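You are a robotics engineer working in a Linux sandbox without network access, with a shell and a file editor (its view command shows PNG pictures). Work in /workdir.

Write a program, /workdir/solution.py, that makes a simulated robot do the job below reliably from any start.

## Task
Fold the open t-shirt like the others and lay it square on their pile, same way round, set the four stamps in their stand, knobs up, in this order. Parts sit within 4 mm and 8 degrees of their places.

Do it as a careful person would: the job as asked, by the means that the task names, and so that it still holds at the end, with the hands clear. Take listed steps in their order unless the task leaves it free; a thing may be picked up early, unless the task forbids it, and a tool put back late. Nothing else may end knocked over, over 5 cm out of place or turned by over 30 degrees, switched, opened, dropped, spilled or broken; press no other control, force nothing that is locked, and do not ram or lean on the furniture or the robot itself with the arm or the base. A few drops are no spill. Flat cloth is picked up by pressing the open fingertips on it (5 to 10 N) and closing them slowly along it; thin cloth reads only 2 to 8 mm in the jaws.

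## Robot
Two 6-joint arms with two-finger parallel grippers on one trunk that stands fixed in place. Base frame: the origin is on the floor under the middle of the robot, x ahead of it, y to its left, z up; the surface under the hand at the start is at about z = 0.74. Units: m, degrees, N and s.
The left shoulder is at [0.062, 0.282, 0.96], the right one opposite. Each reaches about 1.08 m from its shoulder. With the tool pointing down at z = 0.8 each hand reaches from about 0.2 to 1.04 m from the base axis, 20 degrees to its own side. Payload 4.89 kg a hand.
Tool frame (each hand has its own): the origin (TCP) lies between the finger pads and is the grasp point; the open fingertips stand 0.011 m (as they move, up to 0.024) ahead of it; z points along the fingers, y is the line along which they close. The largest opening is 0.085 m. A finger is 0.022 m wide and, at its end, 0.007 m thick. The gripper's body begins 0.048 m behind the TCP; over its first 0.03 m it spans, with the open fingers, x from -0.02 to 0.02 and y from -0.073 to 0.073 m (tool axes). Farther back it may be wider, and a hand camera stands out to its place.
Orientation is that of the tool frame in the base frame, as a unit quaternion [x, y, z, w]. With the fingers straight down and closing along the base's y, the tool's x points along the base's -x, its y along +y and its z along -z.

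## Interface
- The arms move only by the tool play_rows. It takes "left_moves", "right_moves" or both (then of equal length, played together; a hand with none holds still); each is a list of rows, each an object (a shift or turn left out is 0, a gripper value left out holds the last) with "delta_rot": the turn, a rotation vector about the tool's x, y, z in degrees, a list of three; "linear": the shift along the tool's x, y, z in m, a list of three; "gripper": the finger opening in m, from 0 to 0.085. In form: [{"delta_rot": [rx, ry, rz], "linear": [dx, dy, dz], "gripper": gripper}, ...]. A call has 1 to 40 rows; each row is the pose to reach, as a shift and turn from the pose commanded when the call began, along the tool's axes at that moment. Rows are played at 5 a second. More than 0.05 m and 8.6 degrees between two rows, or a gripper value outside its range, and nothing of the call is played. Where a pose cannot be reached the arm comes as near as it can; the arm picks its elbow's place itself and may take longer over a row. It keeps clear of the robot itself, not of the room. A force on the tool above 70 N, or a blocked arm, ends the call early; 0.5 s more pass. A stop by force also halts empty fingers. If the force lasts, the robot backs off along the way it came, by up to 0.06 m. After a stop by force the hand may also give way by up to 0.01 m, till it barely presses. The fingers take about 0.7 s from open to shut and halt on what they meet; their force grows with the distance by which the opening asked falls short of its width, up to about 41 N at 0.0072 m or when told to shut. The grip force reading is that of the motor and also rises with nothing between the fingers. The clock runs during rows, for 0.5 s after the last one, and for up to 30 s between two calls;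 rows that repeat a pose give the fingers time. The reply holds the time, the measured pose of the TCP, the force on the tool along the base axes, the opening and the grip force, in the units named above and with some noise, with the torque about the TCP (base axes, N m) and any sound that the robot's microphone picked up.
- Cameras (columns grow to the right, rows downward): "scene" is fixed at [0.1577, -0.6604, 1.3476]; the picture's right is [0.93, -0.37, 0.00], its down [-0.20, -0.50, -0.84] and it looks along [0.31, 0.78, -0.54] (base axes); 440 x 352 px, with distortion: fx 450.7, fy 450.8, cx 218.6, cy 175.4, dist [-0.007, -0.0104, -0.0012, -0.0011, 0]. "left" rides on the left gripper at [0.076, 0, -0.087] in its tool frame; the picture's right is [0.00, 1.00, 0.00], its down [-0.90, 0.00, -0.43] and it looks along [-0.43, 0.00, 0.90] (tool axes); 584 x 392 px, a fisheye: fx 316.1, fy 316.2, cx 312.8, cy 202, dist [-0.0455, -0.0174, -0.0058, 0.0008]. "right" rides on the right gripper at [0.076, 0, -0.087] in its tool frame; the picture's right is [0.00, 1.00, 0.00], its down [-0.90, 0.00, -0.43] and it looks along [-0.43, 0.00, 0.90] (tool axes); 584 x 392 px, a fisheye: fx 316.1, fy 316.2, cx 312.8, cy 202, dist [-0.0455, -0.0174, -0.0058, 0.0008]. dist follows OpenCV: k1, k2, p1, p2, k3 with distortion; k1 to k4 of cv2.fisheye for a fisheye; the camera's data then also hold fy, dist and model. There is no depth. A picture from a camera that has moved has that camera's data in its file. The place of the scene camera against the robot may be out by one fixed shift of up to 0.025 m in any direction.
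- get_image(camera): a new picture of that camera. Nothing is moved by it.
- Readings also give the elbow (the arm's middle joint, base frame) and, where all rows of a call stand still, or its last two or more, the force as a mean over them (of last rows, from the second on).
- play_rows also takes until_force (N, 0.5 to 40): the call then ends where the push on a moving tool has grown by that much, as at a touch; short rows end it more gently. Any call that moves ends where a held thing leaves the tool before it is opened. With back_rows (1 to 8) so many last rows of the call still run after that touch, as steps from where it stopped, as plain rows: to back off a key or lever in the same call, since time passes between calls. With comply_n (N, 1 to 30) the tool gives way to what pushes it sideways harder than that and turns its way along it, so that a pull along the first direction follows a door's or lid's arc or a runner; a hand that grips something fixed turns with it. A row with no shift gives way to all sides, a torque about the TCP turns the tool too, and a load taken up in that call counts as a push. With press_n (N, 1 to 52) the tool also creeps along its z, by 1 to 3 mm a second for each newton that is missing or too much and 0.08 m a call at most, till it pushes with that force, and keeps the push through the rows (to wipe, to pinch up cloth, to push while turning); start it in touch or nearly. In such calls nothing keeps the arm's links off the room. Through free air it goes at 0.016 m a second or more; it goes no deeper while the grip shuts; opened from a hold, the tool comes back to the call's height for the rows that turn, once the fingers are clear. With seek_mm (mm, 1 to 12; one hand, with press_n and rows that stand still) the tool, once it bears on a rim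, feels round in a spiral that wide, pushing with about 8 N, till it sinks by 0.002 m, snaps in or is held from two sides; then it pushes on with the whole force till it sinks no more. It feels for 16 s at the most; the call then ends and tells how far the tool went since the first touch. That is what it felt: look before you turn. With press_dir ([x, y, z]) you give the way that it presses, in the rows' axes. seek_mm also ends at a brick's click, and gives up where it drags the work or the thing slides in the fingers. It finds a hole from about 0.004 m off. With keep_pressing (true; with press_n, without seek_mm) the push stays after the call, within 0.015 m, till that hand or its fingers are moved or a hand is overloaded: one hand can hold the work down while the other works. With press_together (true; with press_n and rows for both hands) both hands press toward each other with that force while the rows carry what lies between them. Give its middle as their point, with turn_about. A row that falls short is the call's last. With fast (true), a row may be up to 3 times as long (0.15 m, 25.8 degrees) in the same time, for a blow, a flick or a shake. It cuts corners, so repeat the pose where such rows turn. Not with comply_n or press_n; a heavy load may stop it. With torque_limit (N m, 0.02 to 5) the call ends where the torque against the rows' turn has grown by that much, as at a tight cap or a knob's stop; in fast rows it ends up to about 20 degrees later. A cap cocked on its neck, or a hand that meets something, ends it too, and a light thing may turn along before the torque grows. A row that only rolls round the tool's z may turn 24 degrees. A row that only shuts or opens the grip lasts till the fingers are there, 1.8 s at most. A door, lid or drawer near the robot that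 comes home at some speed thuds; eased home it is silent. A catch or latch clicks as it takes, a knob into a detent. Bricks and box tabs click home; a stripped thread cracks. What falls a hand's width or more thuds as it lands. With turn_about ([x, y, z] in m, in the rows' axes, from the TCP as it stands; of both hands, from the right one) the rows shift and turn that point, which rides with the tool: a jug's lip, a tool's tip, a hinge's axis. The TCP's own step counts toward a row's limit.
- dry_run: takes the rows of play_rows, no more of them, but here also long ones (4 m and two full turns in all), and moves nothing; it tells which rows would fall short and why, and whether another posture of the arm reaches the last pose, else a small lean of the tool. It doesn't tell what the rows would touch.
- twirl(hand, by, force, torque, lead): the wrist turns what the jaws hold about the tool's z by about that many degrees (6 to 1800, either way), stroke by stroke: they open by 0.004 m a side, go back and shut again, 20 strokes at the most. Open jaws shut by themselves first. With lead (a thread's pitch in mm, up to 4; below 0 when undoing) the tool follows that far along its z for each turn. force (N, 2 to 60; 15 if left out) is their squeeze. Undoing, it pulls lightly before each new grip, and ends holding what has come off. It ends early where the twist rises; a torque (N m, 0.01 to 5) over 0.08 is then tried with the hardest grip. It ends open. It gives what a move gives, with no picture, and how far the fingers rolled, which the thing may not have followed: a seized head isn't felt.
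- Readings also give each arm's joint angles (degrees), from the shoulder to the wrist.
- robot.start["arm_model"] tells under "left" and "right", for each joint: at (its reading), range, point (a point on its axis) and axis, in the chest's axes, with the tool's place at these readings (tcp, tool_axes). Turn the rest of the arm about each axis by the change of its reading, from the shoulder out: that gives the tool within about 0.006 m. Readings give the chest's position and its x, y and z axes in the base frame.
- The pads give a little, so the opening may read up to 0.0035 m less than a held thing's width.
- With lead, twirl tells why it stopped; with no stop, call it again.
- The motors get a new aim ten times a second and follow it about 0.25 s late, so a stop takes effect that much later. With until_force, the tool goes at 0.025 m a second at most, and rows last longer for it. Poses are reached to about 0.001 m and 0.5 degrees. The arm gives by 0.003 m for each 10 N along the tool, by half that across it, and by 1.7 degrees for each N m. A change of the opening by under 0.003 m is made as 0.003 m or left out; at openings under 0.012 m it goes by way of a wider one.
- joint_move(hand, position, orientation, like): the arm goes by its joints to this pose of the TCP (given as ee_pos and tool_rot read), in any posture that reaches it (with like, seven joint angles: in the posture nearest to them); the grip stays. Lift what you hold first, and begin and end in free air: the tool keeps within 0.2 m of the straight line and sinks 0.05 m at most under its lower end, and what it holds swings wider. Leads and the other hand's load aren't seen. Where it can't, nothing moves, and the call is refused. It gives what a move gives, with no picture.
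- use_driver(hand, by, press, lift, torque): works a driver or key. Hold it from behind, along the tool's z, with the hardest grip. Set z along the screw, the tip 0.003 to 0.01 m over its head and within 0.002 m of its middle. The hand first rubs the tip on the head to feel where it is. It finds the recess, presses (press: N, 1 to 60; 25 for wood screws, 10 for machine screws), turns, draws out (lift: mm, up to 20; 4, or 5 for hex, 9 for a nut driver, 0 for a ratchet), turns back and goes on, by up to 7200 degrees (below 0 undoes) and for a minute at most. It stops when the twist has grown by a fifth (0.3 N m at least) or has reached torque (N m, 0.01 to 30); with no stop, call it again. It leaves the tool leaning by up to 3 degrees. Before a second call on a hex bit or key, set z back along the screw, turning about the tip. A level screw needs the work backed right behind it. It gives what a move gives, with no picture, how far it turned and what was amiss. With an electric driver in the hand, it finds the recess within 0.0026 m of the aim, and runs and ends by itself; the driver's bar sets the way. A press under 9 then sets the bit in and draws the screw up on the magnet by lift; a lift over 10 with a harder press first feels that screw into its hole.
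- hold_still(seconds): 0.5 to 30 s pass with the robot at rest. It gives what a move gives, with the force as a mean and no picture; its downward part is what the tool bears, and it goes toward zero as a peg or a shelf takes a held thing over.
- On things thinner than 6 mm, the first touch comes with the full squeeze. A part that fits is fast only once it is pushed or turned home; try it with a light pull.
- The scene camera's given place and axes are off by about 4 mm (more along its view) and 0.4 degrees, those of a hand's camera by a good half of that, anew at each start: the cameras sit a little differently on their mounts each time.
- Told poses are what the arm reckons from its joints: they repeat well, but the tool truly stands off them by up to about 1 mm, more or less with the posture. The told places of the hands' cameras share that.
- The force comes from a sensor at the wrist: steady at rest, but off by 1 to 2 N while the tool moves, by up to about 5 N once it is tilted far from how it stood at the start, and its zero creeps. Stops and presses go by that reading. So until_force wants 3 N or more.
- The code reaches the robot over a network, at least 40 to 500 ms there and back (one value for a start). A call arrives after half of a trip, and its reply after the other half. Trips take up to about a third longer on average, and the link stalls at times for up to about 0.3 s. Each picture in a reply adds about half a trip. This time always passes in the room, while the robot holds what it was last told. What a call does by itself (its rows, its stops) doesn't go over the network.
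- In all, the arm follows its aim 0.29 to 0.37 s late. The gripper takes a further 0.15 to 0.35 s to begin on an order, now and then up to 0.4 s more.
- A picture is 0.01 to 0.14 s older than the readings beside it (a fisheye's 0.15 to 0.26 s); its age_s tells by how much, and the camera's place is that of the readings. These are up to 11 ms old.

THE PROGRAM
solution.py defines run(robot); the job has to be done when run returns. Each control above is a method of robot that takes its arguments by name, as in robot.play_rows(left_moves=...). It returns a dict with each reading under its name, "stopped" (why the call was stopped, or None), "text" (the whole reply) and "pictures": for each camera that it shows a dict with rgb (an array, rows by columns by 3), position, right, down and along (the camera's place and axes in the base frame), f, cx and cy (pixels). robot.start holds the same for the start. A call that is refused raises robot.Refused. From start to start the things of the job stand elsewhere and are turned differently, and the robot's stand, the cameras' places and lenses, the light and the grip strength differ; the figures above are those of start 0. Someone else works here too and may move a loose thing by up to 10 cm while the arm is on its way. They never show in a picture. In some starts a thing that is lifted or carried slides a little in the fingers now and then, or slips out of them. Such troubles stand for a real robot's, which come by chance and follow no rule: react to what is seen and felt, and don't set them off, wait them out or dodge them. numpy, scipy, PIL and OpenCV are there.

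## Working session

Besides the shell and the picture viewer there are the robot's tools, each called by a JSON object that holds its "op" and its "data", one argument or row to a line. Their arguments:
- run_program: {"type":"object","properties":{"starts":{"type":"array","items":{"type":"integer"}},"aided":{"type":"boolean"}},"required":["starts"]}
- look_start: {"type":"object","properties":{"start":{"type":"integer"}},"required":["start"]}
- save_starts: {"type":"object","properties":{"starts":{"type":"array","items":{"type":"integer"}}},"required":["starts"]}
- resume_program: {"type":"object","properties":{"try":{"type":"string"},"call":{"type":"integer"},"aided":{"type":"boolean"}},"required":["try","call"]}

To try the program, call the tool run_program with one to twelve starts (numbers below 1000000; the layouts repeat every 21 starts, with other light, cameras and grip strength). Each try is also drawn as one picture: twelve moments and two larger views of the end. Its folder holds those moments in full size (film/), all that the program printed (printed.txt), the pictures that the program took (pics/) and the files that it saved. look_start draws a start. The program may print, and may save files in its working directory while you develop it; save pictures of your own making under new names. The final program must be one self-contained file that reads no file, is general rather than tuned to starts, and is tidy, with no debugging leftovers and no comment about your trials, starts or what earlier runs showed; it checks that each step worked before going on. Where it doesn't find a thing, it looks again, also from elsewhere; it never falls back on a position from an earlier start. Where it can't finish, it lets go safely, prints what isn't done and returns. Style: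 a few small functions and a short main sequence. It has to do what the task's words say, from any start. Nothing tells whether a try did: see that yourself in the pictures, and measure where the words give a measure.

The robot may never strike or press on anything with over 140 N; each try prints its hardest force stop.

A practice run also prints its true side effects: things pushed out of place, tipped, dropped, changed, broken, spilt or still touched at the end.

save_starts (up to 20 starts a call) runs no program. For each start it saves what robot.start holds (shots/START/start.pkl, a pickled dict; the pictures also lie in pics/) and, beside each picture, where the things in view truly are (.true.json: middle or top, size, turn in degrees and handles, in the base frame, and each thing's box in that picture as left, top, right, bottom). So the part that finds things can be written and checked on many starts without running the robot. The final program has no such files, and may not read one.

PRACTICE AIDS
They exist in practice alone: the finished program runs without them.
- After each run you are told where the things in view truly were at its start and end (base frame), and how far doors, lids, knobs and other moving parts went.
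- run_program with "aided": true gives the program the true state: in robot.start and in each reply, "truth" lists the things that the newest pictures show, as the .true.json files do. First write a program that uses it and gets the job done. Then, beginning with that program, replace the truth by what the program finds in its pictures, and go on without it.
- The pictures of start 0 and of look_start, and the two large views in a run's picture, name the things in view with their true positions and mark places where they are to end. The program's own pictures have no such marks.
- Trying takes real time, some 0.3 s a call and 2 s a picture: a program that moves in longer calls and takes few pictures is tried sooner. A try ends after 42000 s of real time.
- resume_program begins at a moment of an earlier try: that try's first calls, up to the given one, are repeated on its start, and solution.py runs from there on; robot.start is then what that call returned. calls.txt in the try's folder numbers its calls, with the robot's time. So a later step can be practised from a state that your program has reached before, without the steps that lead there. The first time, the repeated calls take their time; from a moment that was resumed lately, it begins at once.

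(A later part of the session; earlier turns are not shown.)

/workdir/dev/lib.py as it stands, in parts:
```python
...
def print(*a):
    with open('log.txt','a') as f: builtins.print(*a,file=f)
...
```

```bash
cd /workdir; cat dev/core.py; cat dev/shirt.py; cat dev/v7.py
```

```text
"""Folds a t-shirt on to its pile, then sets four stamps in their stand."""
from collections import namedtuple

import cv2
import numpy as np
from scipy.ndimage import binary_fill_holes, gaussian_filter1d
from scipy.optimize import least_squares
from scipy.spatial.transform import Rotation, Slerp

TABLE = 0.74
OPEN = 0.085
EASY_REACH = 0.55
UP = np.array([0.0, 0.0, 1.0])
CAMERA = np.array([0.076, 0, -0.087])
SEARCH_SPOTS = [np.array([x, y]) for x in (0.45, 0.75) for y in (-0.6, -0.2, 0.2, 0.6)]

# The outline of half a t-shirt: along it from the hem to the neck, and out from its middle line.
HALF_SHIRT = np.array([(-0.22, 0), (-0.22, 0.166), (0.04, 0.169), (0.025, 0.206), (0.117, 0.259),
                       (0.186, 0.142), (0.228, 0.056), (0.215, 0.001)])
STAMP_RADIUS = 0.0233
KNOB_TOP = TABLE + 0.046
STAND_TOP = TABLE + 0.018
HOLE_FLOOR = TABLE + 0.006
PITCH = 0.056
HOLES = np.array([(PITCH * (i - 1.5), 0) for i in range(4)])

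Pose = namedtuple('Pose', 'pos rot grip', defaults=[None])
Thing = namedtuple('Thing', 'name shape radius turn look z score')


class Trouble(Exception):
    """A step cannot be finished."""


# ---------------------------------------------------------------- geometry

def unit(degrees):
    return np.array([np.cos(np.radians(degrees)), np.sin(np.radians(degrees))])


def azimuth(vector):
    return np.degrees(np.arctan2(vector[1], vector[0]))


def wrap(degrees):
    return (degrees + 180) % 360 - 180


def spin(degrees):
    return Rotation.from_euler('z', degrees, degrees=True)


def orient(yaw, lean=(0, 0)):
    """Fingers down, turned by yaw, their tips swung by the level vector lean (degrees)."""
    swing = Rotation.from_rotvec([lean[1], -lean[0], 0], degrees=True)
    return swing * Rotation.from_euler('yz', [180, yaw], degrees=True)


def yaw_of(pose):
    x, y, _, _ = pose.rot.as_quat()
    return wrap(2 * azimuth([y, -x]))


def tips_at(xy, height, rot, grip=None):
    """The pose that has the lowest edge of the nearly shut fingertips this high over the table."""
    x, y, z = rot.as_matrix().T
    edge = 0.011 * abs(x[2]) + 0.008 * abs(y[2])
    return Pose(np.r_[xy, TABLE + height + edge] - 0.023 * z, rot, grip)


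def apart(a, b):
    return np.linalg.norm(a.pos - b.pos), np.degrees((a.rot.inv() * b.rot).magnitude())


def between(a, b, share):
    return Pose(a.pos + (b.pos - a.pos) * share, Slerp([0, 1], Rotation.concatenate([a.rot, b.rot]))(share), b.grip)


def shifted(pose, shift, grip=None):
    return Pose(pose.pos + shift, pose.rot, pose.grip if grip is None else grip)


class Frame:
    """Level axes on the table: u along the heading, v to its left."""

    def __init__(self, origin, heading):
        self.origin, self.heading = np.asarray(origin, float), heading
        self.axes = np.array([unit(heading), unit(heading + 90)])

    def at(self, uv):
        return self.origin + np.asarray(uv) @ self.axes

    def local(self, xy):
        return (np.asarray(xy) - self.origin) @ self.axes.T


# ---------------------------------------------------------------- moving

class Hand:
    """One arm, moved through poses given in the base frame."""

    def __init__(self, robot, side):
        self.robot, self.side = robot, side
        self.base = np.array(robot.start['arm_model'][side]['point'][0][:2]) if 'arm_model' in robot.start else np.array([.06, .42 if side == 'left' else -.42])
        self.read(robot.start)
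        self.aim = self.pose

    def read(self, reply):
        self.reply = reply
        self.pose = Pose(np.array(reply[self.side + '_ee_pos']), Rotation.from_quat(reply[self.side + '_tool_rot']))
        self.gap = reply[self.side + '_finger_gap']

    def rows(self, poses):
        back, turn, rows = self.aim.rot.inv(), np.zeros(3), []
        for pose in poses:
            direct = (back * pose.rot).as_rotvec(degrees=True)
            long_way = direct * (1 - 360 / (np.linalg.norm(direct) + 1e-9))
            turn = min(direct, long_way, key=lambda vector: np.linalg.norm(vector - turn))
            rows.append({'linear': back.apply(pose.pos - self.aim.pos).tolist(), 'delta_rot': turn.tolist(),
                         **({} if pose.grip is None else {'gripper': float(pose.grip)})})
        return {self.side + '_moves': rows}

    def move(self, ways, step=0.045, **options):
        """Passes through the poses; tells whether the call ran to its end."""
        poses = []
        for a, b in zip([self.aim] + ways, ways):
            distance, turn = apart(a, b)
            count = int(max(distance / step, turn / 8.4)) + 1
            poses += [between(a, b, (i + 1) / count) for i in range(count)]
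        for first in range(0, len(poses), 40):
            part = poses[first:first + 40]
            self.read(self.robot.play_rows(**self.rows(part), **options))
            miss, twist = apart(self.pose, part[-1])
            short = self.reply['stopped'] or miss > 0.008 or twist > 4
            self.aim = self.pose if short or 'press_n' in options else Pose(*part[-1][:2])
            if short:
                log('SHORT', round(miss, 4), round(twist, 1), part[-1].pos, ' '.join(l for l in self.reply['text'].split('\n') if not l.startswith(('left_', 'right_', 'chest', 'truth')))[:400])
                return False
        return True

    def go(self, ways, **options):
        if not self.move(ways, **options):
            raise Trouble(f"the {self.side} hand did not get through: {self.reply['stopped']}")

    def eased(self, pose, by):
        """The pose, moved toward where the arm reaches with ease (away from there, if by is below 0)."""
        out = pose.pos[:2] - self.base
        excess = np.linalg.norm(out) - EASY_REACH
        return shifted(pose, np.r_[-unit(azimuth(out)) * np.sign(excess) * min(by, abs(excess)), 0])

    def route(self, pose, clear=0.1):
        """A way to the pose from above, turning so that the wrist stays off its stop."""
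        rises = [max(0, TABLE + clear - p.pos[2]) for p in (self.aim, pose)]
        start, end = (self.eased(shifted(p, rise * UP), rise / 4) for p, rise in zip((self.aim, pose), rises))
        ahead = azimuth((start.pos + end.pos)[:2] / 2 - self.base)
        turn = wrap(yaw_of(end) - ahead) - wrap(yaw_of(start) - ahead)
        middle = between(start._replace(rot=spin(turn / 2) * start.rot), end._replace(rot=spin(-turn / 2) * end.rot), 0.5)
        distance, twist = apart(start, end)
        return [start._replace(grip=None), self.eased(middle, min(0.1, distance / 4 + twist / 1500)), end, pose]

    def reaches(self, pose, spare=0.012):
        """Whether the arm gets to the pose with a little to spare."""
        return 'short' not in self.robot.dry_run(**self.rows(self.route(pose) + [self.eased(pose, -spare)]))['text']

    def travel(self, pose, clear=0.1):
        self.go(self.route(pose, clear))

    def park(self):
        pose = Pose(np.r_[self.base * (1, 1.3) + (0.38, 0), TABLE + 0.3], orient(0))
        if apart(self.aim, pose)[0] > 0.02:
            self.travel(pose)

    def settle(self):
        """Lets the arm come to rest; later moves are reckoned from where it then stands."""
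        self.move([self.aim])
        self.aim = self.pose

    def picture(self):
        self.settle()
        return balanced(snap(self, TAG[0]))


def take(hands, xy):
    """The hand that stands nearer to the place; the other one makes room."""
    nearest, *others = sorted(hands, key=lambda hand: np.linalg.norm(hand.base - xy))
    for other in others:
        other.park()
    return nearest


def in_reach(hand, xy, height, yaw, lean, axis=None, spare=0.012):
    """Fingertips at xy, leaning no more than is needed beyond lean (along axis alone, if given) to get there."""
    out = unit(azimuth(xy - hand.base)) * np.sign(np.linalg.norm(xy - hand.base) - EASY_REACH)
    swing = out if axis is None else axis * np.sign(axis @ out)
    tilts = [lean * share + extra * swing for extra in range(0, 70, 5) for share in ((1, 0.5) if axis is None and extra > 10 else (1,))]
    for tilt in tilts:
        pose = tips_at(xy, height, orient(yaw, tilt))
        if np.linalg.norm(tilt) < max(62, np.linalg.norm(lean) + 1) and hand.reaches(pose, spare):
            if np.linalg.norm(tilt - lean) > 0: log('  reach', xy, round(yaw), lean, tilt)
            return pose
    log('DRY', hand.robot.dry_run(**hand.rows(hand.route(tips_at(xy, height, orient(yaw, lean)))))['text'])
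    raise Trouble(f'{xy.round(2)} is out of reach')


# ---------------------------------------------------------------- folding the t-shirt

# The hem's way to the collar: share of the distance, height, and lean of the fingers.
HEM_ARCH = [(0.06, 0.04, 15), (0.22, 0.09, 40), (0.45, 0.125, 55), (0.7, 0.125, 60), (0.9, 0.08, 60), (1, 0.04, 55)]
HALFWAY = -0.027
TRIES = 5


def closing_yaw(hand, xy, heading):
    """Of the two yaws that close the fingers along the heading, the one that twists the wrist less."""
    return min((heading + 90, heading - 90), key=lambda yaw: abs(wrap(yaw - azimuth(xy - hand.base))))


def pinch(hand, xy, facing, opening=0.03):
    """Presses the open fingertips on the cloth and shuts them the way they face; tells if both layers came."""
    yaw = closing_yaw(hand, xy, facing)
    pose = in_reach(hand, xy, 0.005, yaw, np.zeros(2), unit(yaw), 0.004)._replace(grip=opening)
    hand.travel(shifted(pose, 0.02 * UP))
    hand.go([pose])
    creep = np.r_[-0.003 * unit(facing), 0]
    shutting = [shifted(pose, creep * share, opening * (1 - share) * (share < 0.8)) for share in (0.17, 0.34, 0.51, 0.68, 1)]
    hand.move([pose] * 4 + shutting + shutting[-1:] * 3, press_n=7, press_dir=pose.rot.inv().apply(-UP).tolist())
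    say(hand, 'pinch')
    if 0.0026 < hand.gap < 0.015:
        return True
    hand.move([shifted(hand.aim, 0.004 * UP, opening)] * 2)
    return False


def release(hand, opening, way=None):
    """Opens the upper finger more than the lower one and draws both out of the cloth, backward or the given way."""
    _, y, z = hand.aim.rot.as_matrix().T
    opened = shifted(hand.aim, 0.5 * opening * y * y[2], opening)
    retreat = -0.035 * z if way is None else np.r_[way, max(0.004, 0.07 * (-z[2] - 0.5))]
    hand.move([opened] * 3 + [shifted(opened, retreat)], step=0.02)


def fold_in_half(hand, shirt):
    """Brings the hem over to the collar."""
    back = shirt.heading + 180
    for _ in range(TRIES):
        points = outline(hand, shirt, (-0.1, 0), TABLE + 0.004)
        hem = points[abs(points[:, 1]) < 0.02, 0].min()
        log('hem', hem)
        if hem > HALFWAY - 0.025:
            return
        start = hem + 0.022
        if pinch(hand, shirt.at((start, 0)), back):
            yaw = yaw_of(hand.aim)
            hand.move([in_reach(hand, shirt.at((start + 2 * (HALFWAY - start) * share, 0)), height, yaw, lean * unit(back))
                       for share, height, lean in HEM_ARCH], step=0.03)
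            say(hand, 'over')
            release(hand, 0.03)
    raise Trouble('the hem did not fold over')


def turn_over(hand, xy, lean, height):
    """Carries the pinched cloth in an arch to xy, the fingertips trailing, and lets go."""
    start = hand.aim
    end = in_reach(hand, xy, height, yaw_of(start), lean)
    shares = np.linspace(0, 1, 13)[1:]
    eased = 0.35 * (1 - np.cos(np.pi * shares)) + 0.3 * shares
    hand.move([shifted(between(start, end, e), 0.075 * np.sin(np.pi * s) * UP) for s, e in zip(shares, eased)])
    say(hand, 'over')
    release(hand, 0.03)


def fold_side(hand, shirt, side, overlap, height):
    """Turns one side in by its sleeve, which is let go this far past the middle line and this high."""
    for _ in range(TRIES):
        points = outline(hand, shirt, (0.09, 0.12 * side), TABLE + 0.008)
        upper = points[points[:, 0] > 0]
        cuff = upper[(upper[:, 1] * side).argmax()]
        log('cuff', cuff)
        if cuff[1] * side < 0.13:
            return
        if pinch(hand, shirt.at(cuff - (0.015, 0.032 * side)), shirt.heading - 60 * side):
            turn_over(hand, shirt.at((0.095, -overlap * side)), V['sl'] * unit(shirt.heading + 90 * side), height)
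    raise Trouble('a sleeve did not fold in')


# ---------------------------------------------------------------- laying it on the pile

# A grip on a folded edge: lean and opening of the fingers, and the lower fingertip's depth past the edge and
# height over the ground: as it comes down, before the fingers shut, and once they are shut.
Bite = namedtuple('Bite', 'lean opening down before shut')
DEEP_BITE = Bite(58, 0.075, (-0.008, 0.001), (0.045, 0.001), (0.06, 0.016))
LIGHT_BITE = Bite(40, 0.055, (-0.012, 0.011), (-0.01, 0.01), (0.02, 0.016))
HANG = 0.12
TUG = [(0.1, 0.015, 42), (0.4, 0.02, 48), (0.8, 0.013, 54), (1, -0.003, 56)]
# The way down on to the pile: distance from its end and height, both in hanging lengths, and lean of the fingers.
LAY_DOWN = [(-1.6, 1.1, 25), (-1.15, 1.1, 30), (-0.72, 0.88, 50), (-0.35, 0.62, 60), (-0.1, 0.27, 60), (0, 0, 60)]


def find_pile(hands, shirt):
    def beside_shirt(places):
        return np.linalg.norm(places - shirt.origin, axis=-1) > 0.3

    return locate(hands, PILE, shirt.at([(0, -0.4), (0, 0.4)]), beside_shirt)


def survey_pile(hand, rough):
    """The pile's frame, heading from its printed end to its collar, and its height, which is found by touch."""
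    TAG[0] = 'pile'
    picture = look(hand, rough.origin)
    over = in_reach(hand, rough.origin, 0.12, azimuth(rough.origin - hand.base), np.zeros(2))._replace(grip=0)
    hand.travel(over)
    hand.settle()
    hand.move([shifted(over, -0.115 * UP)], until_force=3)
    say(hand, 'touch')
    height = hand.pose.pos[2] - 0.023 + 0.0008 * hand.reply[hand.side + '_ft_force'][2] - TABLE

    def dye_behind(heading):
        return blue_dye(*colours(picture, rough.origin - 0.05 * unit(heading) + grid(0.04, 0.002), TABLE + height)).mean()

    headings = min(rough.heading + np.arange(0, 360, 90), key=dye_behind) + np.arange(-8, 8.1, 0.5)
    _, pile = match(picture, PILE._replace(z=TABLE + height - 0.007), rough.origin, 0.025, headings, 0.0015)
    log('pile', pile.origin, pile.heading, height, things(hand, 'folded blue t-shirt'))
    return pile, height


def grip_edge(hand, edge, inward, ground, bite):
    """Pushes one finger against a folded edge, along the heading inward, while the other comes down on it."""
    rot = in_reach(hand, edge - 0.012 * unit(inward), ground, closing_yaw(hand, edge, inward), bite.lean * unit(inward), unit(inward)).rot
    _, y, z = rot.as_matrix().T
    y = y * np.sign(y[:2] @ unit(inward))

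    def lower_tip_at(place, opening):
        ahead = np.sqrt(0.057 ** 2 - (opening / 2 - 0.007) ** 2) - 0.033
        tip = np.r_[edge + place[0] * unit(inward), TABLE + ground + place[1] + 0.007 * abs(y[2])]
        return Pose(tip - ahead * z + opening / 2 * y, rot, opening)

    down = lower_tip_at(bite.down, bite.opening)
    hand.travel(shifted(down, 0.03 * UP), clear=ground + 0.1)
    hand.go([shifted(down, 0.01 * UP), down])
    hand.move([lower_tip_at(bite.before, bite.opening)], step=0.01); snap(hand, 'under')
    shutting = [lower_tip_at(np.average([bite.before, bite.shut], 0, [1 - share, share]), bite.opening * (1 - share))
                for share in np.arange(1, 9) / 8]
    hand.move(shutting + shutting[-1:] * 2)
    say(hand, 'fold grip'); snap(hand, 'grip')
    if hand.gap < 0.002:
        release(hand, 0.04, -0.02 * unit(inward))
    return hand.gap < 0.03


def lift_packet(hand, shirt, side):
    """Takes the folded shirt by one side, along with the sleeve that lies on top, and stands it up on the other."""
    inward = shirt.heading - 90 * side
    TAG[0] = 'packet'
    for _ in range(TRIES):
        points = outline(hand, shirt, (0.1, 0), TABLE + 0.015)
        middle = (points[abs(points[:, 1]) < 0.02, 0].min() + points[:, 0].max()) / 2 + 0.005
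        edge = shirt.at((middle, side * (side * points[abs(points[:, 0] - middle) < 0.01, 1]).max()))
        log('extent', points.min(axis=0), points.max(axis=0), shirt.local(edge))
        if grip_edge(hand, edge, inward, 0, V['deep']):
            yaw, hinge = yaw_of(hand.aim), edge + (V['deep'].shut[0] + HANG) * unit(inward)
            hand.go([in_reach(hand, hinge - HANG * unit(angle)[0] * unit(inward), 0.015 + HANG * unit(angle)[1], yaw,
                              V['deep'].lean * (1 - angle / 90) * unit(inward), unit(inward)) for angle in (20, 45, 70, 90)], step=0.03)
            return
    raise Trouble('the folded t-shirt could not be picked up')


def carry_out(hand, ways, yaw, out, step):
    """Takes the held edge through (place, height, lean) with room to draw back along out, and lets go there."""
    room = 0.06 * out
    poses = [shifted(in_reach(hand, xy + room, height, yaw, -lean * out, out, 0.004), np.r_[-room, 0]) for xy, height, lean in ways]
    if len(poses) > 4:
        hand.move(poses[:2], step=step); snap(hand, 'hang'); poses = poses[2:]
    hand.move(poses, step=step)
    say(hand, 'laid')
    release(hand, 0.04, room)


def lay_on_pile(hand, shirt, pile, height, side):
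    """Turns the packet over like a page on to the pile, a little short of its far side."""
    lift_packet(hand, shirt, -side)
    heading = pile.heading + V['slant'] * side
    out, end = unit(heading + 90 * side), pile.at((V['gu'], V['last'] * side))
    ways = [(end + along * HANG * out, height + 0.012 + up * HANG, lean) for along, up, lean in V['lay']]
    carry_out(hand, ways, yaw_of(hand.aim) + heading - shirt.heading, out, 0.03)


def tug(hand, pile, height, side, edge, pull, bite):
    """Takes the far edge at this place of the pile and draws it on by pull."""
    out = unit(pile.heading + 90 * side)
    edge, pull = np.multiply(edge, (1, side)), np.multiply(np.add(pull, (0, V['over'])), (1, side))
    if grip_edge(hand, pile.at(edge), azimuth(-out), height, bite):
        ways = [(pile.at(edge + share * pull) - bite.shut[0] * out, height + bite.shut[1] + up, lean) for share, up, lean in TUG]
        carry_out(hand, ways, yaw_of(hand.aim), out, 0.015)


def draw_square(hand, pile, height, side):
    """Draws the far edge out, which the near one follows by half, till both lie alike over those of the pile."""
    for widest, tag in zip((V['slung'], 1, 1), ('pre', 'mid', 'mid')):
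        TAG[0] = tag
        points = outline(hand, pile, (0, 0), TABLE + height + 0.02)
        across = side * points[abs(points[:, 0]) < 0.06, 1]
        near, far = across.min(), min(across.max(), across.min() + widest)
        pull = -(near + far) * 2 / 3
        log('edges', near, far, pull, things(hand, 'blue t-shirt'))
        if near < -0.17:
            raise Trouble('a sleeve hangs off the pile')
        if pull < 0.008:
            return
        if V['second'] == 1 and tag == 'pre':
            tug(hand, pile, height, side, (0.06, far - 0.008), (0.008, pull + 0.008), LOW)
            TAG[0] = 'one'; look(hand, pile.origin)
            tug(hand, pile, height, side, (-0.05, far - 0.006 + 0.65 * pull), (0, 0.35 * pull + 0.012), V['light'])
        else:
            inset = 0.004 * (tag == 'pre')
            tug(hand, pile, height, side, (V['tu'], far - inset), (0.004, pull + inset), V['light'])
            if V['second'] == 2 and tag == 'pre':
                TAG[0] = 'one'; look(hand, pile.origin)
                tug(hand, pile, height, side, (0.06, far + pull - 0.02), (0.004, 0.027), LOW)


def pat_flat(hand, pile, height):
    """Presses the open fingertips on the shirt, spot by spot."""
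    yaw = closing_yaw(hand, pile.origin, pile.heading)
    spots = [in_reach(hand, pile.at(uv), height + 0.055, yaw, np.zeros(2))._replace(grip=0.06) for uv in V['pat']]
    hand.travel(spots[0], clear=height + 0.1)
    for spot in spots:
        hand.move([spot] + [shifted(spot, -depth * UP) for depth in (0.038, V['pd'], V['pd'])]); say(hand, 'pat')
        hand.move([spot])


def fold_shirt(hands):
    shirt = locate(hands, SHIRT, [glimpse(hands[0].robot, SHIRT)])
    log('SHIRT', shirt.origin, shirt.heading)
    rough = find_pile(hands, shirt)
    hand, side = take(hands, rough.origin), np.sign(shirt.local(rough.origin)[1])
    TAG[0] = 'flat'
    fold_in_half(hand, shirt)
    TAG[0] = 'half'
    fold_side(hand, shirt, -side, V['sv'][0], 0.035)
    fold_side(hand, shirt, side, V['sv'][1], 0.04)
    pile, height = survey_pile(hand, locate([hand], PILE, [rough.origin], lambda places: np.linalg.norm(places - shirt.origin, axis=-1) > 0.3))
    lay_on_pile(hand, shirt, pile, height, side)
    draw_square(hand, pile, height, side)
    pat_flat(hand, pile, height)
    inspect(hand, shirt, pile, 'fin')


def inspect(hand, shirt, pile, tag):
    TAG[0] = tag
    look(hand, pile.origin); log(tag.upper(), things(hand, 'blue t-shirt'), things(hand, 'folded blue t-shirt'))
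    side = np.sign(pile.local(shirt.origin)[1]) * unit(pile.heading + 90)
    pose = Pose(np.r_[pile.origin + .22 * side, .86], orient(azimuth(side) + 180, -35 * side), OPEN)
    if tag == 'fin' and hand.reaches(pose):
        hand.travel(pose); snap(hand, 'side' + tag)


P6 = [(-.062, -.065), (-.062, 0), (-.062, .065), (.01, .065), (.01, 0), (.01, -.065)]
P8 = [(.005, v) for v in (-.072, -.024, .024, .072)] + [(-.062, v) for v in (.072, .024, -.024, -.072)]
PINCHY = Bite(25, 0.065, (-0.012, 0.011), (-0.008, 0.01), (0.008, 0.014))
LOW = Bite(25, 0.06, (-0.012, 0.006), (-0.008, 0.005), (0.01, 0.009))
D40 = Bite(40, 0.08, (-0.008, 0.001), (0.025, 0.001), (0.05, 0.014))
D50 = Bite(50, 0.08, (-0.008, 0.001), (0.035, 0.001), (0.058, 0.014))
UPRIGHT = [(-1.6, 1.1, 0), (-1.15, 1.1, 0), (-0.72, 0.88, 5), (-0.35, 0.62, 12), (-0.1, 0.3, 25), (0, 0.03, 50)]
HIGH = Bite(25, 0.065, (-0.012, 0.014), (-0.008, 0.013), (0.008, 0.015))
V = dict(sl=58, sv=(.03, .052), deep=DEEP_BITE, light=HIGH, over=-.008, gu=.01, last=-.005, tu=-.045, slung=.147, pat=P8, pd=.053, second=0, lay=UPRIGHT, slant=0)
if START in (126, 130, 129, 123): V.update(slant=7)
if START in (134, 128, 127, 135): V.update(second=1)
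if START in (137, 131, 132, 140): V.update(second=2, slant=3)


def run(robot):
    hands = [Hand(robot, 'left'), Hand(robot, 'right')]
    try: fold_shirt(hands)
    except Trouble as t: log('TROUBLE', t); print('TROUBLE', t)
    for hand in hands: hand.park()
```

View /workdir/out/m.png

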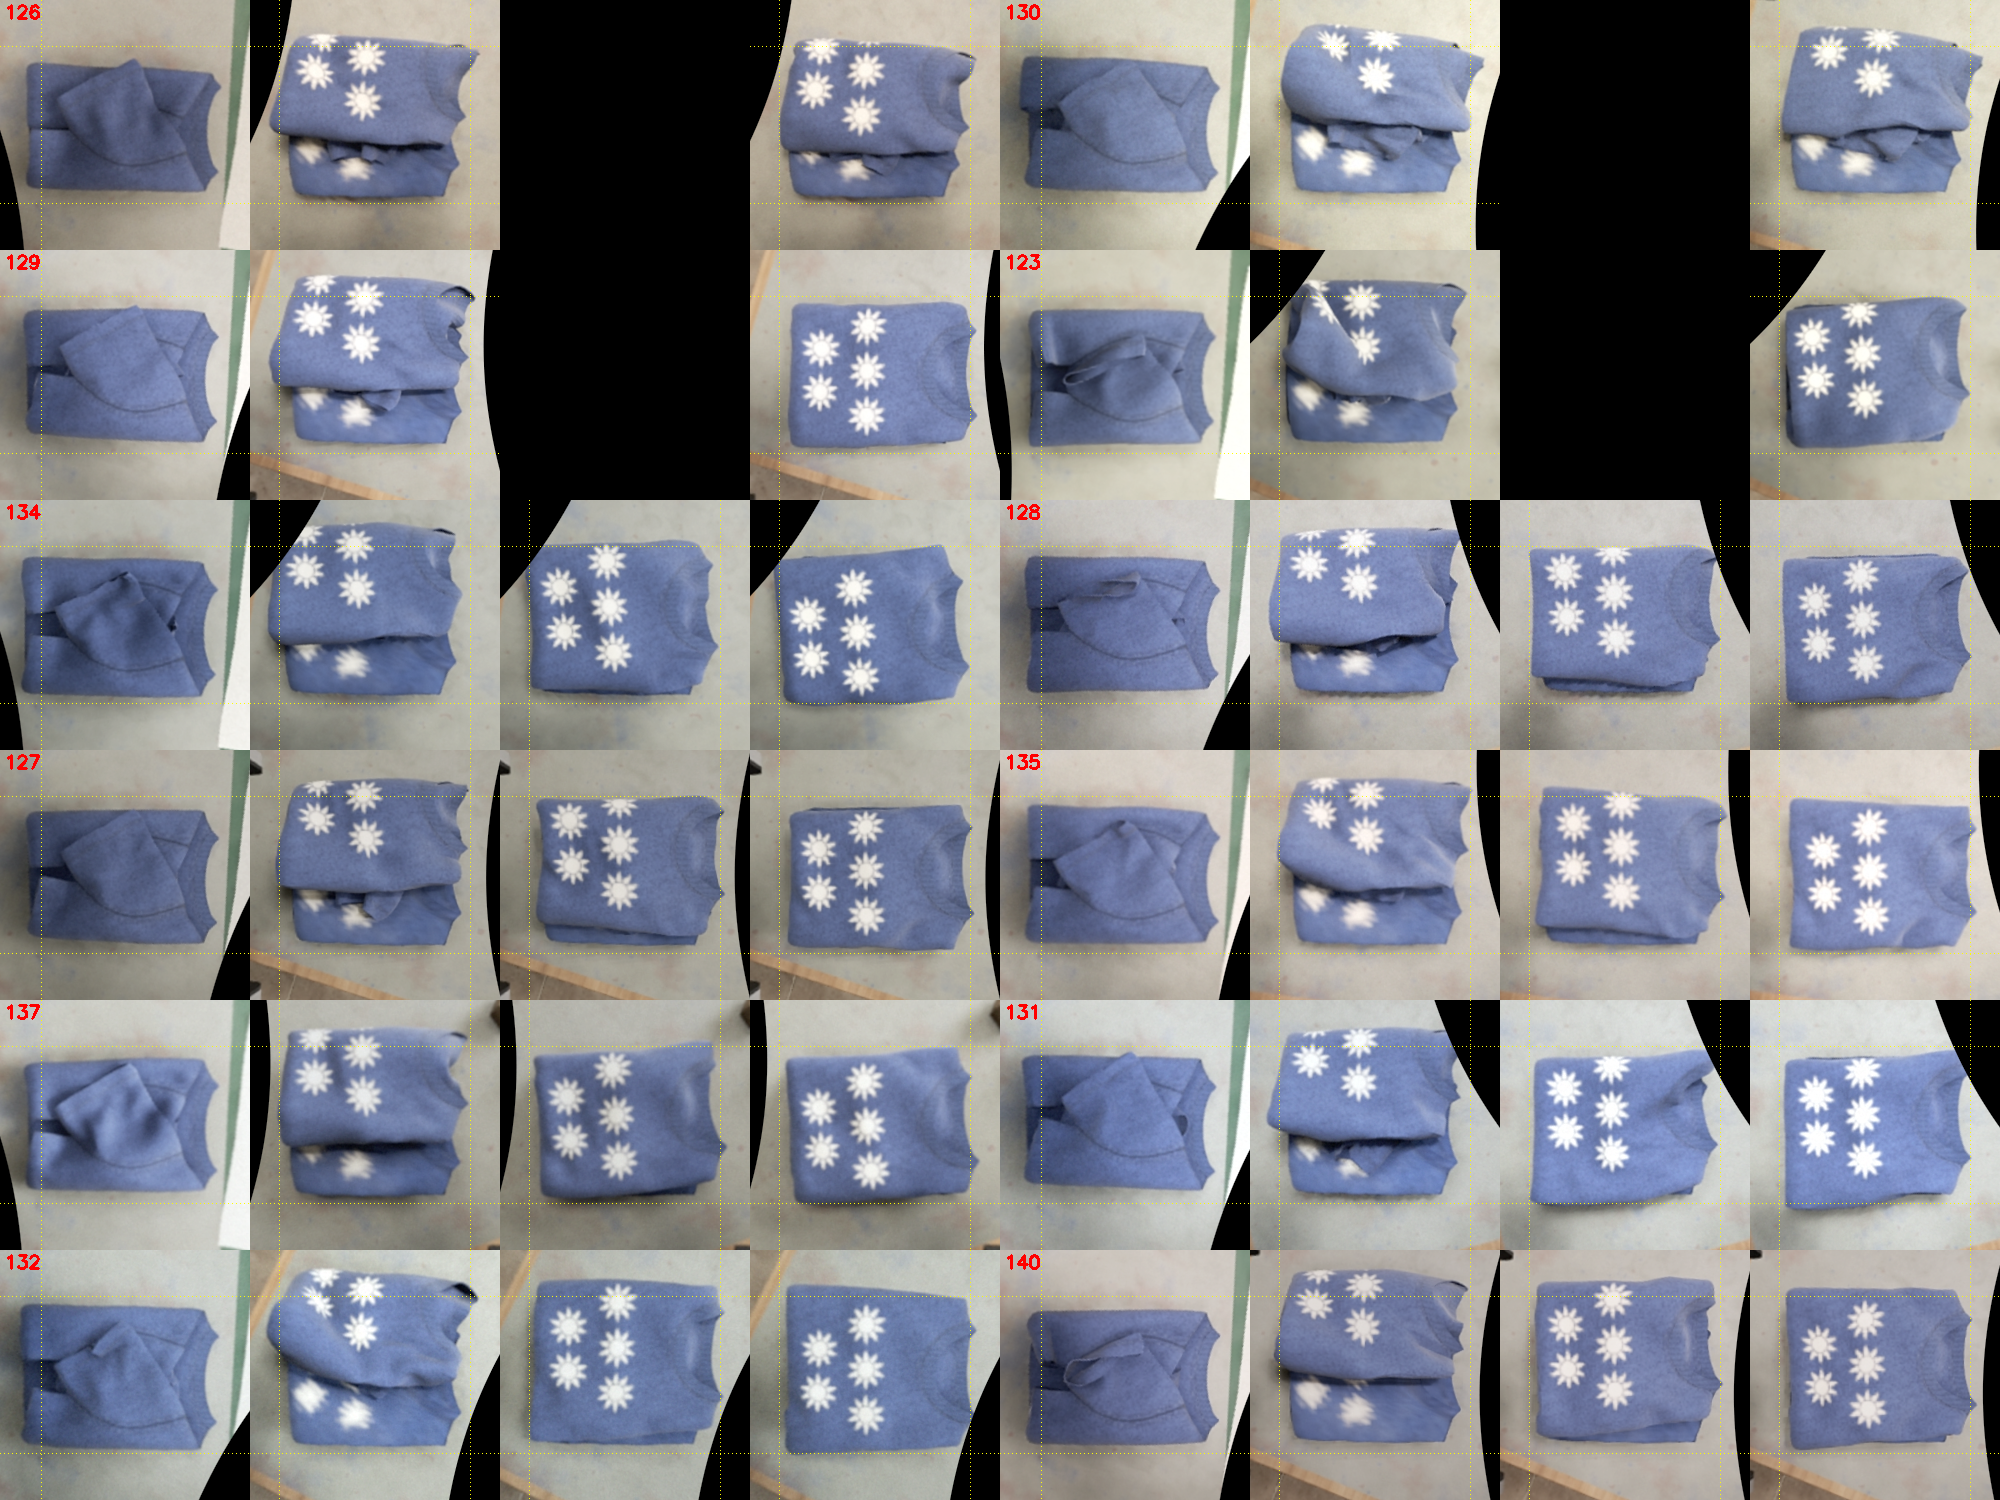

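```bash
cd /workdir; cat dev/see.py; cat dev/stamps.py; cat dev/v4.py dev/dbg.py dev/tail.py dev/mk.sh; cat dev/st3.py
```

```text
# ---------------------------------------------------------------- seeing

def balanced(picture):
    """Adds the picture's log colours, taken against those of the grey table top."""
    logs = np.log(cv2.GaussianBlur(picture['rgb'].astype(np.float32), (0, 0), 0.8) + 6)
    red, green, blue = logs.transpose(2, 0, 1)
    grey = (abs(red - green) < 0.15) & (abs(blue - green + 0.07) < 0.2) & (green > 4.6) & (green < 5.5)
    return {**picture, 'logs': logs - (np.median(logs[grey], axis=0) if grey.any() else 5.2)}


def colours(picture, points, z):
    """Log red, green and blue at these points of a level plane; nan where the camera can't see."""
    rays = np.dstack([points, np.full(points.shape[:2], z)]) - picture['position']
    x, y, depth = (rays @ picture[axis] for axis in ('right', 'down', 'along'))
    off = np.hypot(x, y) + 1e-9
    angle = np.arctan2(off, depth)
    on_hand = len(picture['dist']) == 4
    scale = angle * np.polyval([*picture['dist'][::-1], 1], angle ** 2) / off if on_hand else np.tan(angle) / off
    columns, rows = picture['cx'] + picture['f'] * x * scale, picture['cy'] + picture['fy'] * y * scale
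    logs = cv2.remap(picture['logs'], columns.astype(np.float32), rows.astype(np.float32), cv2.INTER_LINEAR,
                     borderValue=(np.nan,) * 3)
    behind_fingers = on_hand & (y > 0.13 * depth) & (abs(x) > 0.29 * depth)
    logs[(angle > 0.95) | behind_fingers] = np.nan
    return logs.transpose(2, 0, 1)


def ramp(value, low, high):
    """Runs from -1 at low to 1 at high; 0 for what is unseen."""
    return np.nan_to_num(np.clip(2 * (value - low) / (high - low) - 1, -1, 1))


def blue_dye(red, green, blue):
    return ramp(np.minimum(blue - np.maximum(red, green), blue + 1.8), 0.18, 0.3)


def cloth(*logs):
    dye = blue_dye(*logs)
    return np.where(binary_fill_holes(dye > 0.5), 1, dye)


def pale_wood(red, green, blue):
    around = cv2.blur(np.nan_to_num(red).clip(-0.5, 0.5), (len(red) // 12,) * 2)
    return np.where((blue < -1.6) & (red < -1.5), 1, ramp(red - around, -0.04, 0.08))


def brown(red, green, blue):
    return ramp(red - green - 0.05 * green.clip(-1, 0), 0.03, 0.2)


def dark(red, green, blue):
    return -np.nan_to_num(red)


def in_shirt(u, v):
    inside = np.zeros(u.shape, bool)
    for (u0, v0), (u1, v1) in zip(HALF_SHIRT, HALF_SHIRT[1:]):
        inside ^= ((v0 <= abs(v)) != (v1 <= abs(v))) & (u < u0 + (u1 - u0) * (abs(v) - v0) / (v1 - v0))
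    return inside


def in_pile(u, v):
    return (abs(u) < 0.107) & (abs(v) < 0.088)


def in_stand(u, v):
    return (abs(u) < 0.116) & (abs(v) < 0.032) & (np.hypot(u % PITCH - PITCH / 2, v) > STAMP_RADIUS)


def in_disc(u, v):
    return np.hypot(u, v) < STAMP_RADIUS


SHIRT = Thing('the open t-shirt', in_shirt, 0.31, 360, cloth, TABLE + 0.004, 0.65)
PILE = Thing('the pile', in_pile, 0.17, 180, cloth, TABLE + 0.035, 0.65)
STAND = Thing('the stamp stand', in_stand, 0.14, 180, pale_wood, STAND_TOP, 0.55)
STAMP = Thing('a loose stamp', in_disc, 0.04, 1, brown, TABLE + 0.015, 0.65)
HOLE = Thing('a hole', in_disc, 0.04, 1, dark, STAND_TOP, 0.05)


def grid(half, cell):
    steps = np.arange(-round(half / cell), round(half / cell) + 1) * cell
    return np.dstack(np.meshgrid(steps, steps, indexing='ij'))


def match(picture, thing, around, spread, headings, cell, allowed=None):
    """Score and frame of the best place for the thing: its look is inside its shape and not round it."""
    field, patch = around + grid(thing.radius + spread, cell), grid(thing.radius, cell)
    seen = thing.look(*colours(picture, field, thing.z)).astype(np.float32)
    places = field[:1 - len(patch), :1 - len(patch)] - patch[0, 0]
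    best = -np.inf, Frame(around, 0)
    for heading in headings:
        mask = thing.shape(*Frame((0, 0), heading).local(patch).transpose(2, 0, 1)).astype(np.float32)
        band = cv2.dilate(mask, np.ones((2 * round(0.012 / cell) + 1,) * 2, np.uint8)) - mask
        scores = cv2.matchTemplate(seen, (mask / mask.sum() - band / band.sum()) / 2, cv2.TM_CCORR)
        if allowed:
            scores[~allowed(places)] = -1
        if scores.max() > best[0]:
            best = scores.max(), Frame(places.reshape(-1, 2)[scores.argmax()], heading)
    return best


def find(picture, thing, around, spread, allowed=None):
    _, rough = match(picture, thing, around, spread, range(0, thing.turn, 6), 0.004, allowed)
    return match(picture, thing, rough.origin, 0.006, rough.heading + np.arange(-4, 4.1, 0.5), 0.0015)


def rim_centre(picture, thing, around):
    """Middle of a stamp or a hole from the edge round it; None where no such circle is near."""
    score, frame = match(picture, thing, around, 0.02, [0], 0.001)
    centre = frame.origin
    ways, radii = unit(np.arange(0, 360, 5)).T, STAMP_RADIUS + np.linspace(-0.006, 0.006, 61)
    for _ in range(3):
        light = np.exp(colours(picture, centre + ways[:, None] * radii[:, None], thing.z)).sum(axis=0)
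        rim = radii[gaussian_filter1d(np.nan_to_num(light), 2, order=1).argmax(axis=1)]
        fit = least_squares(lambda p: ways @ p[:2] + p[2] - rim, [0, 0, np.median(rim)], loss='cauchy', f_scale=3e-4)
        centre = centre + fit.x[:2]
    log('   rim', thing.name, round(score, 2), centre, np.mean(abs(fit.fun) < 7e-4).round(2), fit.x[2].round(4))
    middle, edge = np.median(colours(picture, centre + ways * np.array([[[0.005]], [[0.02]]]), thing.z)[0], axis=1)
    is_round = np.mean(abs(fit.fun) < 7e-4) > 0.45 and abs(fit.x[2] - STAMP_RADIUS) < 0.0018
    if is_round and score > 0.75 * thing.score and middle > edge - 0.6:
        return centre


def look(hand, xy, height=0.38):
    """A picture from above the place, or from as near there as the arm gets."""
    yaw = azimuth(xy - hand.base)
    for back in np.arange(0, 0.45, 0.04):
        rot = orient(yaw, unit(yaw) * (np.degrees(np.arctan2(back, height)) - 10))
        pose = Pose(np.r_[xy - back * unit(yaw), TABLE + height] - rot.apply(CAMERA), rot, OPEN)
        if hand.reaches(pose):
            hand.travel(pose)
            return hand.picture()
    raise Trouble(f'the {hand.side} hand gets no view of {xy.round(2)}')


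def glimpse(robot, thing):
    """Where the pictures from the start suggest that the thing is."""
    found = [find(balanced(picture), thing, np.array([0.65, 0]), 0.6) for picture in robot.start['pictures'].values()]
    return max(found, key=lambda scored: scored[0])[1].origin


def sightings(hands, thing, guesses, allowed=None):
    """Places where the thing seems to be, looking from above the guesses and then from elsewhere."""
    for spot in [*guesses] + sorted(SEARCH_SPOTS, key=lambda spot: np.linalg.norm(spot - guesses[0])):
        if min(np.linalg.norm(spot - hand.base) for hand in hands) < 1:
            score, frame = find(look(take(hands, spot), spot), thing, spot, 0.3, allowed)
            log('  sighting', thing.name, spot, round(score, 2), frame.origin, frame.heading)
            if score > 0.65 * thing.score:
                yield frame, score > thing.score and np.linalg.norm(frame.origin - spot) < 0.06


def locate(hands, thing, guesses, allowed=None):
    """The thing's frame, as seen from right above it."""
    for frame, sure in sightings(hands, thing, guesses, allowed):
        if not sure:
            score, frame = find(look(take(hands, frame.origin), frame.origin), thing, frame.origin, 0.12, allowed)
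            log('  confirm', round(score, 2), frame.origin, frame.heading)
            sure = score > thing.score
        if sure:
            return frame
    raise Trouble(f'{thing.name} was not found')


def outline(hand, frame, spot, z):
    """Looks at the garment from above a spot of the frame, and gives its points in that frame."""
    field = grid(0.32, 0.002)
    seen = cloth(*colours(look(hand, frame.at(spot)), frame.at(field), z))
    _, parts = cv2.connectedComponents((seen > 0).astype(np.uint8))
    votes = np.bincount(parts[np.all(abs(field) < (0.22, 0.08), axis=2)], minlength=2)[1:]
    if not votes.any():
        raise Trouble('the t-shirt is no longer where it lay')
    return field[parts == 1 + votes.argmax()]


# ---------------------------------------------------------------- the stamps

NUDGES = [radius * unit(angle) for radius, step in ((0, 360), (0.0015, 60), (0.003, 30)) for angle in range(0, 360, step)]


def pinpoint(hand, thing, xy, bias, turns=(0, 50, -50, 90, -90, 120, -120, 150, -150)):
    """The middle of a stamp or hole (None if it is not there) and the yaw of this close look from right above."""
    ahead = azimuth(xy - hand.base)
    for turn in turns:
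        rot = orient(ahead + turn, unit(ahead) * max(0, abs(turn) - 90) * 0.45)
        pose = Pose(np.r_[xy - rot.apply(CAMERA - (0.006, 0, 0))[:2], KNOB_TOP + 0.065], rot)
        if hand.reaches(pose):
            hand.travel(pose, clear=0.11)
            centre = rim_centre(hand.picture(), thing, xy)
            return (None if centre is None else centre - Frame((0, 0), ahead + turn).at(bias)), ahead + turn
    return None, None


def camera_bias(hand, hole):
    """How far the camera's mounting puts close looks off: one hole, seen from two sides, has to agree."""
    looks = [pinpoint(hand, HOLE, hole, np.zeros(2), side * np.array([70, 90, 40, 120])) for side in (1, -1)]
    (first, yaw1), (second, yaw2) = looks
    if first is None or second is None:
        raise Trouble('the holes of the stand were not made out')
    return np.linalg.solve((Frame((0, 0), yaw1).axes - Frame((0, 0), yaw2).axes).T, first - second)


def pick_stamp(hand, centre):
    """Takes the stamp by its knob; gives the hand's pose from the middle of the stamp's foot, or None."""
    tips = in_reach(hand, centre, 0.023, azimuth(centre - hand.base), np.zeros(2))
    pose = shifted(tips, tips.rot.apply([0, 0, 0.012]) * (1, 1, 0), 0.06)
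    hand.travel(shifted(pose, 0.03 * UP), clear=0.11)
    hand.settle()
    if hand.move([pose], until_force=8) and hand.move([shifted(pose, 0, 0)]) and holds_knob(hand):
        say(hand, 'knob')
        offset, closing = hand.pose.pos - np.r_[centre, TABLE], unit(yaw_of(hand.pose) + 90)
        return Pose(offset - np.r_[closing * (offset[:2] @ closing), 0], hand.pose.rot)
    say(hand, 'missed')
    let_go(hand)


def holds_knob(hand):
    return 0.02 < hand.gap < 0.032


def let_go(hand):
    hand.move([shifted(hand.aim, 0, 0.055)])
    hand.move([shifted(hand.aim, 0.05 * UP)])


def lower_stamp(hand, hold, xy, floor):
    """Lowers the held stamp at xy till it bears; on a rim it lifts and tries close by. Tells if it got down."""
    turn = spin(azimuth(xy - hand.base) - yaw_of(hold))
    down = Pose(turn.apply(hold.pos) + np.r_[xy, floor], turn * hold.rot)
    hand.travel(shifted(down, 0.022 * UP), clear=0.11)
    hand.settle()
    for nudge in NUDGES:
        hand.go([shifted(down, np.r_[nudge, 0.016])])
        hand.move([shifted(down, np.r_[nudge, -0.003])], until_force=8)
        depth = hand.pose.pos[2] - down.pos[2]
        log('lowered', nudge, hand.pose.pos - down.pos, hand.gap)
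        if depth < 0.004 or not holds_knob(hand):
            break
        hand.go([shifted(hand.aim, 0.005 * UP)])
        hand.settle()
    return depth < 0.004


def move_stamp(hand, stamp, hole, bias):
    """Brings the stamp to the hole, or back to where it stood if it does not go in."""
    hold = pick_stamp(hand, stamp)
    if hold is None:
        return
    try:
        hole, _ = pinpoint(hand, HOLE, hole, bias)
        log('hole', hole, things(hand, 'stamp stand'))
        if hole is None or not lower_stamp(hand, hold, hole, HOLE_FLOOR):
            lower_stamp(hand, hold, stamp, TABLE)
    except Trouble as trouble:
        log('TROUBLE', trouble); say(hand, 'lost')
        if holds_knob(hand):
            lower_stamp(hand, hold, stamp, TABLE)
    let_go(hand)


def next_stamp(hand, stand, filled, bias):
    """The middle of a stamp that is not in the stand yet."""
    taken = list(filled)

    def loose(places):
        distances = [np.linalg.norm(places - place, axis=-1) for place in taken]
        return (np.linalg.norm(places - stand.origin, axis=-1) < 0.45) & np.all(np.greater(distances, 0.035), axis=0)

    for frame, _ in sightings([hand], STAMP, [stand.origin], loose):
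        centre, _ = pinpoint(hand, STAMP, frame.origin, bias)
        if centre is not None:
            log('stamp', centre, [t for t in things(hand, 'round stamp') if np.linalg.norm(t['centre'][:2] - centre) < .03])
            return centre
        taken.append(frame.origin)
    raise Trouble('a stamp was not found')


def set_stamps(hands):
    stand = locate(hands, STAND, [glimpse(hands[0].robot, STAND)])
    hand = take(hands, stand.origin)
    bias = camera_bias(hand, stand.at(HOLES[1]))
    log('bias', bias)
    for _ in range(12):
        stand = locate([hand], STAND, [stand.origin])
        picture, filled, free = look(hand, stand.origin), [], []
        for hole in stand.at(HOLES):
            score = brown(*colours(picture, hole + grid(0.016, 0.002), STAND_TOP + 0.01)).mean()
            log('   fill', round(score, 2))
            (filled if score > -0.3 else free).append(hole)
        if not free:
            log('END', things(hand, 'round stamp'), things(hand, 'stamp stand'))
            return
        move_stamp(hand, next_stamp(hand, stand, filled, bias), free[0], bias)
    raise Trouble('the stand is not full')


def inspect(hand, shirt, pile, tag):
    TAG[0] = tag
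    look(hand, pile.origin); log(tag.upper(), things(hand, 'blue t-shirt'), things(hand, 'folded blue t-shirt'))
    side = np.sign(pile.local(shirt.origin)[1]) * unit(pile.heading + 90)
    pose = Pose(np.r_[pile.origin + .22 * side, .86], orient(azimuth(side) + 180, -35 * side), OPEN)
    if tag == 'fin' and hand.reaches(pose):
        hand.travel(pose); snap(hand, 'side' + tag)


P6 = [(-.062, -.065), (-.062, 0), (-.062, .065), (.01, .065), (.01, 0), (.01, -.065)]
P8 = [(.005, v) for v in (-.072, -.024, .024, .072)] + [(-.062, v) for v in (.072, .024, -.024, -.072)]
V = dict(sl=58, sv=(0, .055), deep=DEEP_BITE, light=LIGHT_BITE, gu=.008, last=.018, tu=-.025, slung=.157, pat=P8, pd=.053)
if START in (71, 75, 76, 80): V.update(deep=Bite(50, 0.08, (-0.008, 0.001), (0.035, 0.001), (0.058, 0.014)))
if START in (74, 70, 65, 66): V.update(sv=(0, .048), sl=52, tu=-.015, slung=.16, last=.02)


def run(robot):
    hands = [Hand(robot, 'left'), Hand(robot, 'right')]
    try: fold_shirt(hands)
    except Trouble as t: log('TROUBLE', t); print('TROUBLE', t)
    TAG[0] = 'look'
    set_stamps(hands)
    for hand in hands: hand.park()


import os, builtins, pickle
np.set_printoptions(precision=4, suppress=True, linewidth=160)
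START = int(os.getcwd().split('start')[-1]) if 'start' in os.getcwd() else -1
def log(*a):
    with open('log.txt', 'a') as f: builtins.print(*a, file=f)
_n = [0]; TAG = ['look']; H = []
def snap(hand, name):
    r = hand.robot.get_image(camera=hand.side); c = r['pictures'][hand.side]; _n[0] += 1; hand.truth = r.get('truth')
    pickle.dump((c, hand.truth), open(f'snap{_n[0]:02d}_{name}.pkl', 'wb')); return c
def say(hand, tag):
    L = hand.reply; h = hand.side
    log(tag, 't', L['t'], 'p', L[h + '_ee_pos'], 'F', L[h + '_ft_force'], 'gap', L[h + '_finger_gap'], 'gf', L[h + '_grip_force'], L['stopped'])
def things(hand, name):
    return [{k: v for k, v in t.items() if k in ("centre","yaw","tilt","corners","top_z","neck","own_corners")} for t in hand.truth or [] if t["name"] == name]

W = []
def place_watcher(hands, hand, shirt):
    other = [h for h in hands if h is not hand][0]; d = np.sign(other.base[1]); t = shirt.at((0.12, 0))
    pose = Pose(np.r_[min(t[0] + .08, .8), t[1] + .42 * d, .95], orient(-90 * d, 52 * unit(-90 * d + 12 * -d)), OPEN)
    if other.reaches(pose): other.travel(pose); W[:] = [other]
def watch(name):
    if W: snap(W[0], 'w' + name)


_run = run
def run(robot):
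    import traceback
    try: _run(robot)
    except Exception: log(traceback.format_exc()); builtins.print('EXC')
#!/bin/bash
cd /workdir/dev; cat "$@" > /workdir/solution.py; python3 -c "import ast;ast.parse(open('/workdir/solution.py').read())"
# st3.py batch starts... : packet | pre | end | fin | side, two runs a row
import sys,glob
exec(open('/workdir/dev/st2.py').read().split('for s in sys.argv')[0])
tags=os.environ.get('TAGS','packet,pre,fin,sidefin').split(','); per=int(os.environ.get('PER',2)); tiles=[]
for s in sys.argv[2:]:
    d=f'/workdir/runs/{sys.argv[1]}_start{s}'; lg=open(d+'/log.txt').read()
    m=re.search(r'^SHIRT \[\s*(\S+)\s+(\S+)\s*\] (\S+)',lg,re.M)
    o=np.array([float(m[1]),float(m[2].strip(']'))]); head=float(m[3]); a=np.radians(head); U=np.array([np.cos(a),np.sin(a)]); r=[]
    for t in tags:
        k=-1
        if t[-1].isdigit(): t,k=t[:-1],int(t[-1])
        F=sorted(glob.glob(f'{d}/snap*_{t}.pkl'))
        if not F or k>=len(F): r.append(np.zeros((Hh,Hh,3),np.uint8)); continue
        c,tr=L(F[k])
        if t=='packet': im=grid(view(c,o+.1*U,head,.15,.15,.76,res),.15,.15,(-.0945,.0945),(-.1,))
        elif t=='half': im=view(c,o+.1*U,head,.27,.27,.75,res*1.5)
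        elif t=='flat': im=view(c,o,head,.3,.3,.75,res*2)
        elif t in('pre','end','fin','mid','one'):
            po,ph=truepile(d,tr)
            if np.cos(np.radians(ph-head))<0: ph+=180
            im=grid(view(c,po,ph,.15,.15,.797,res),.15,.15,(-.0945,.0945),(-.1145,.1145))
        elif t.startswith('side'): im=gam(c['rgb'][::-1,::-1][40:300,150:410])
        else: im=gam(c['rgb'][60:392,146:478])
        r.append(cv2.resize(im,(Hh,Hh),interpolation=cv2.INTER_AREA))
    im=np.hstack(r); cv2.putText(im,s,(4,18),0,.6,(255,0,0),2); tiles.append(im)
while len(tiles)%per: tiles.append(tiles[0]*0)
cv2.imwrite('/workdir/out/m.png',np.vstack([np.hstack(tiles[i:i+per]) for i in range(0,len(tiles),per)])[...,::-1])
```

```bash
cd /workdir; S="134 128 127 135 137 131 132 140 129 123"; RES=.0006 TAGS=fin,sidefin PER=2 python3 dev/st3.py 030 $S; python3 -c "
import cv2; im=cv2.imread('/workdir/out/m.png'); print(im.shape); cv2.imwrite('/workdir/out/m.png', cv2.resize(im,None,fx=.75,fy=.75,interpolation=cv2.INTER_AREA))"
```

```text
(2500, 2000, 3)
```

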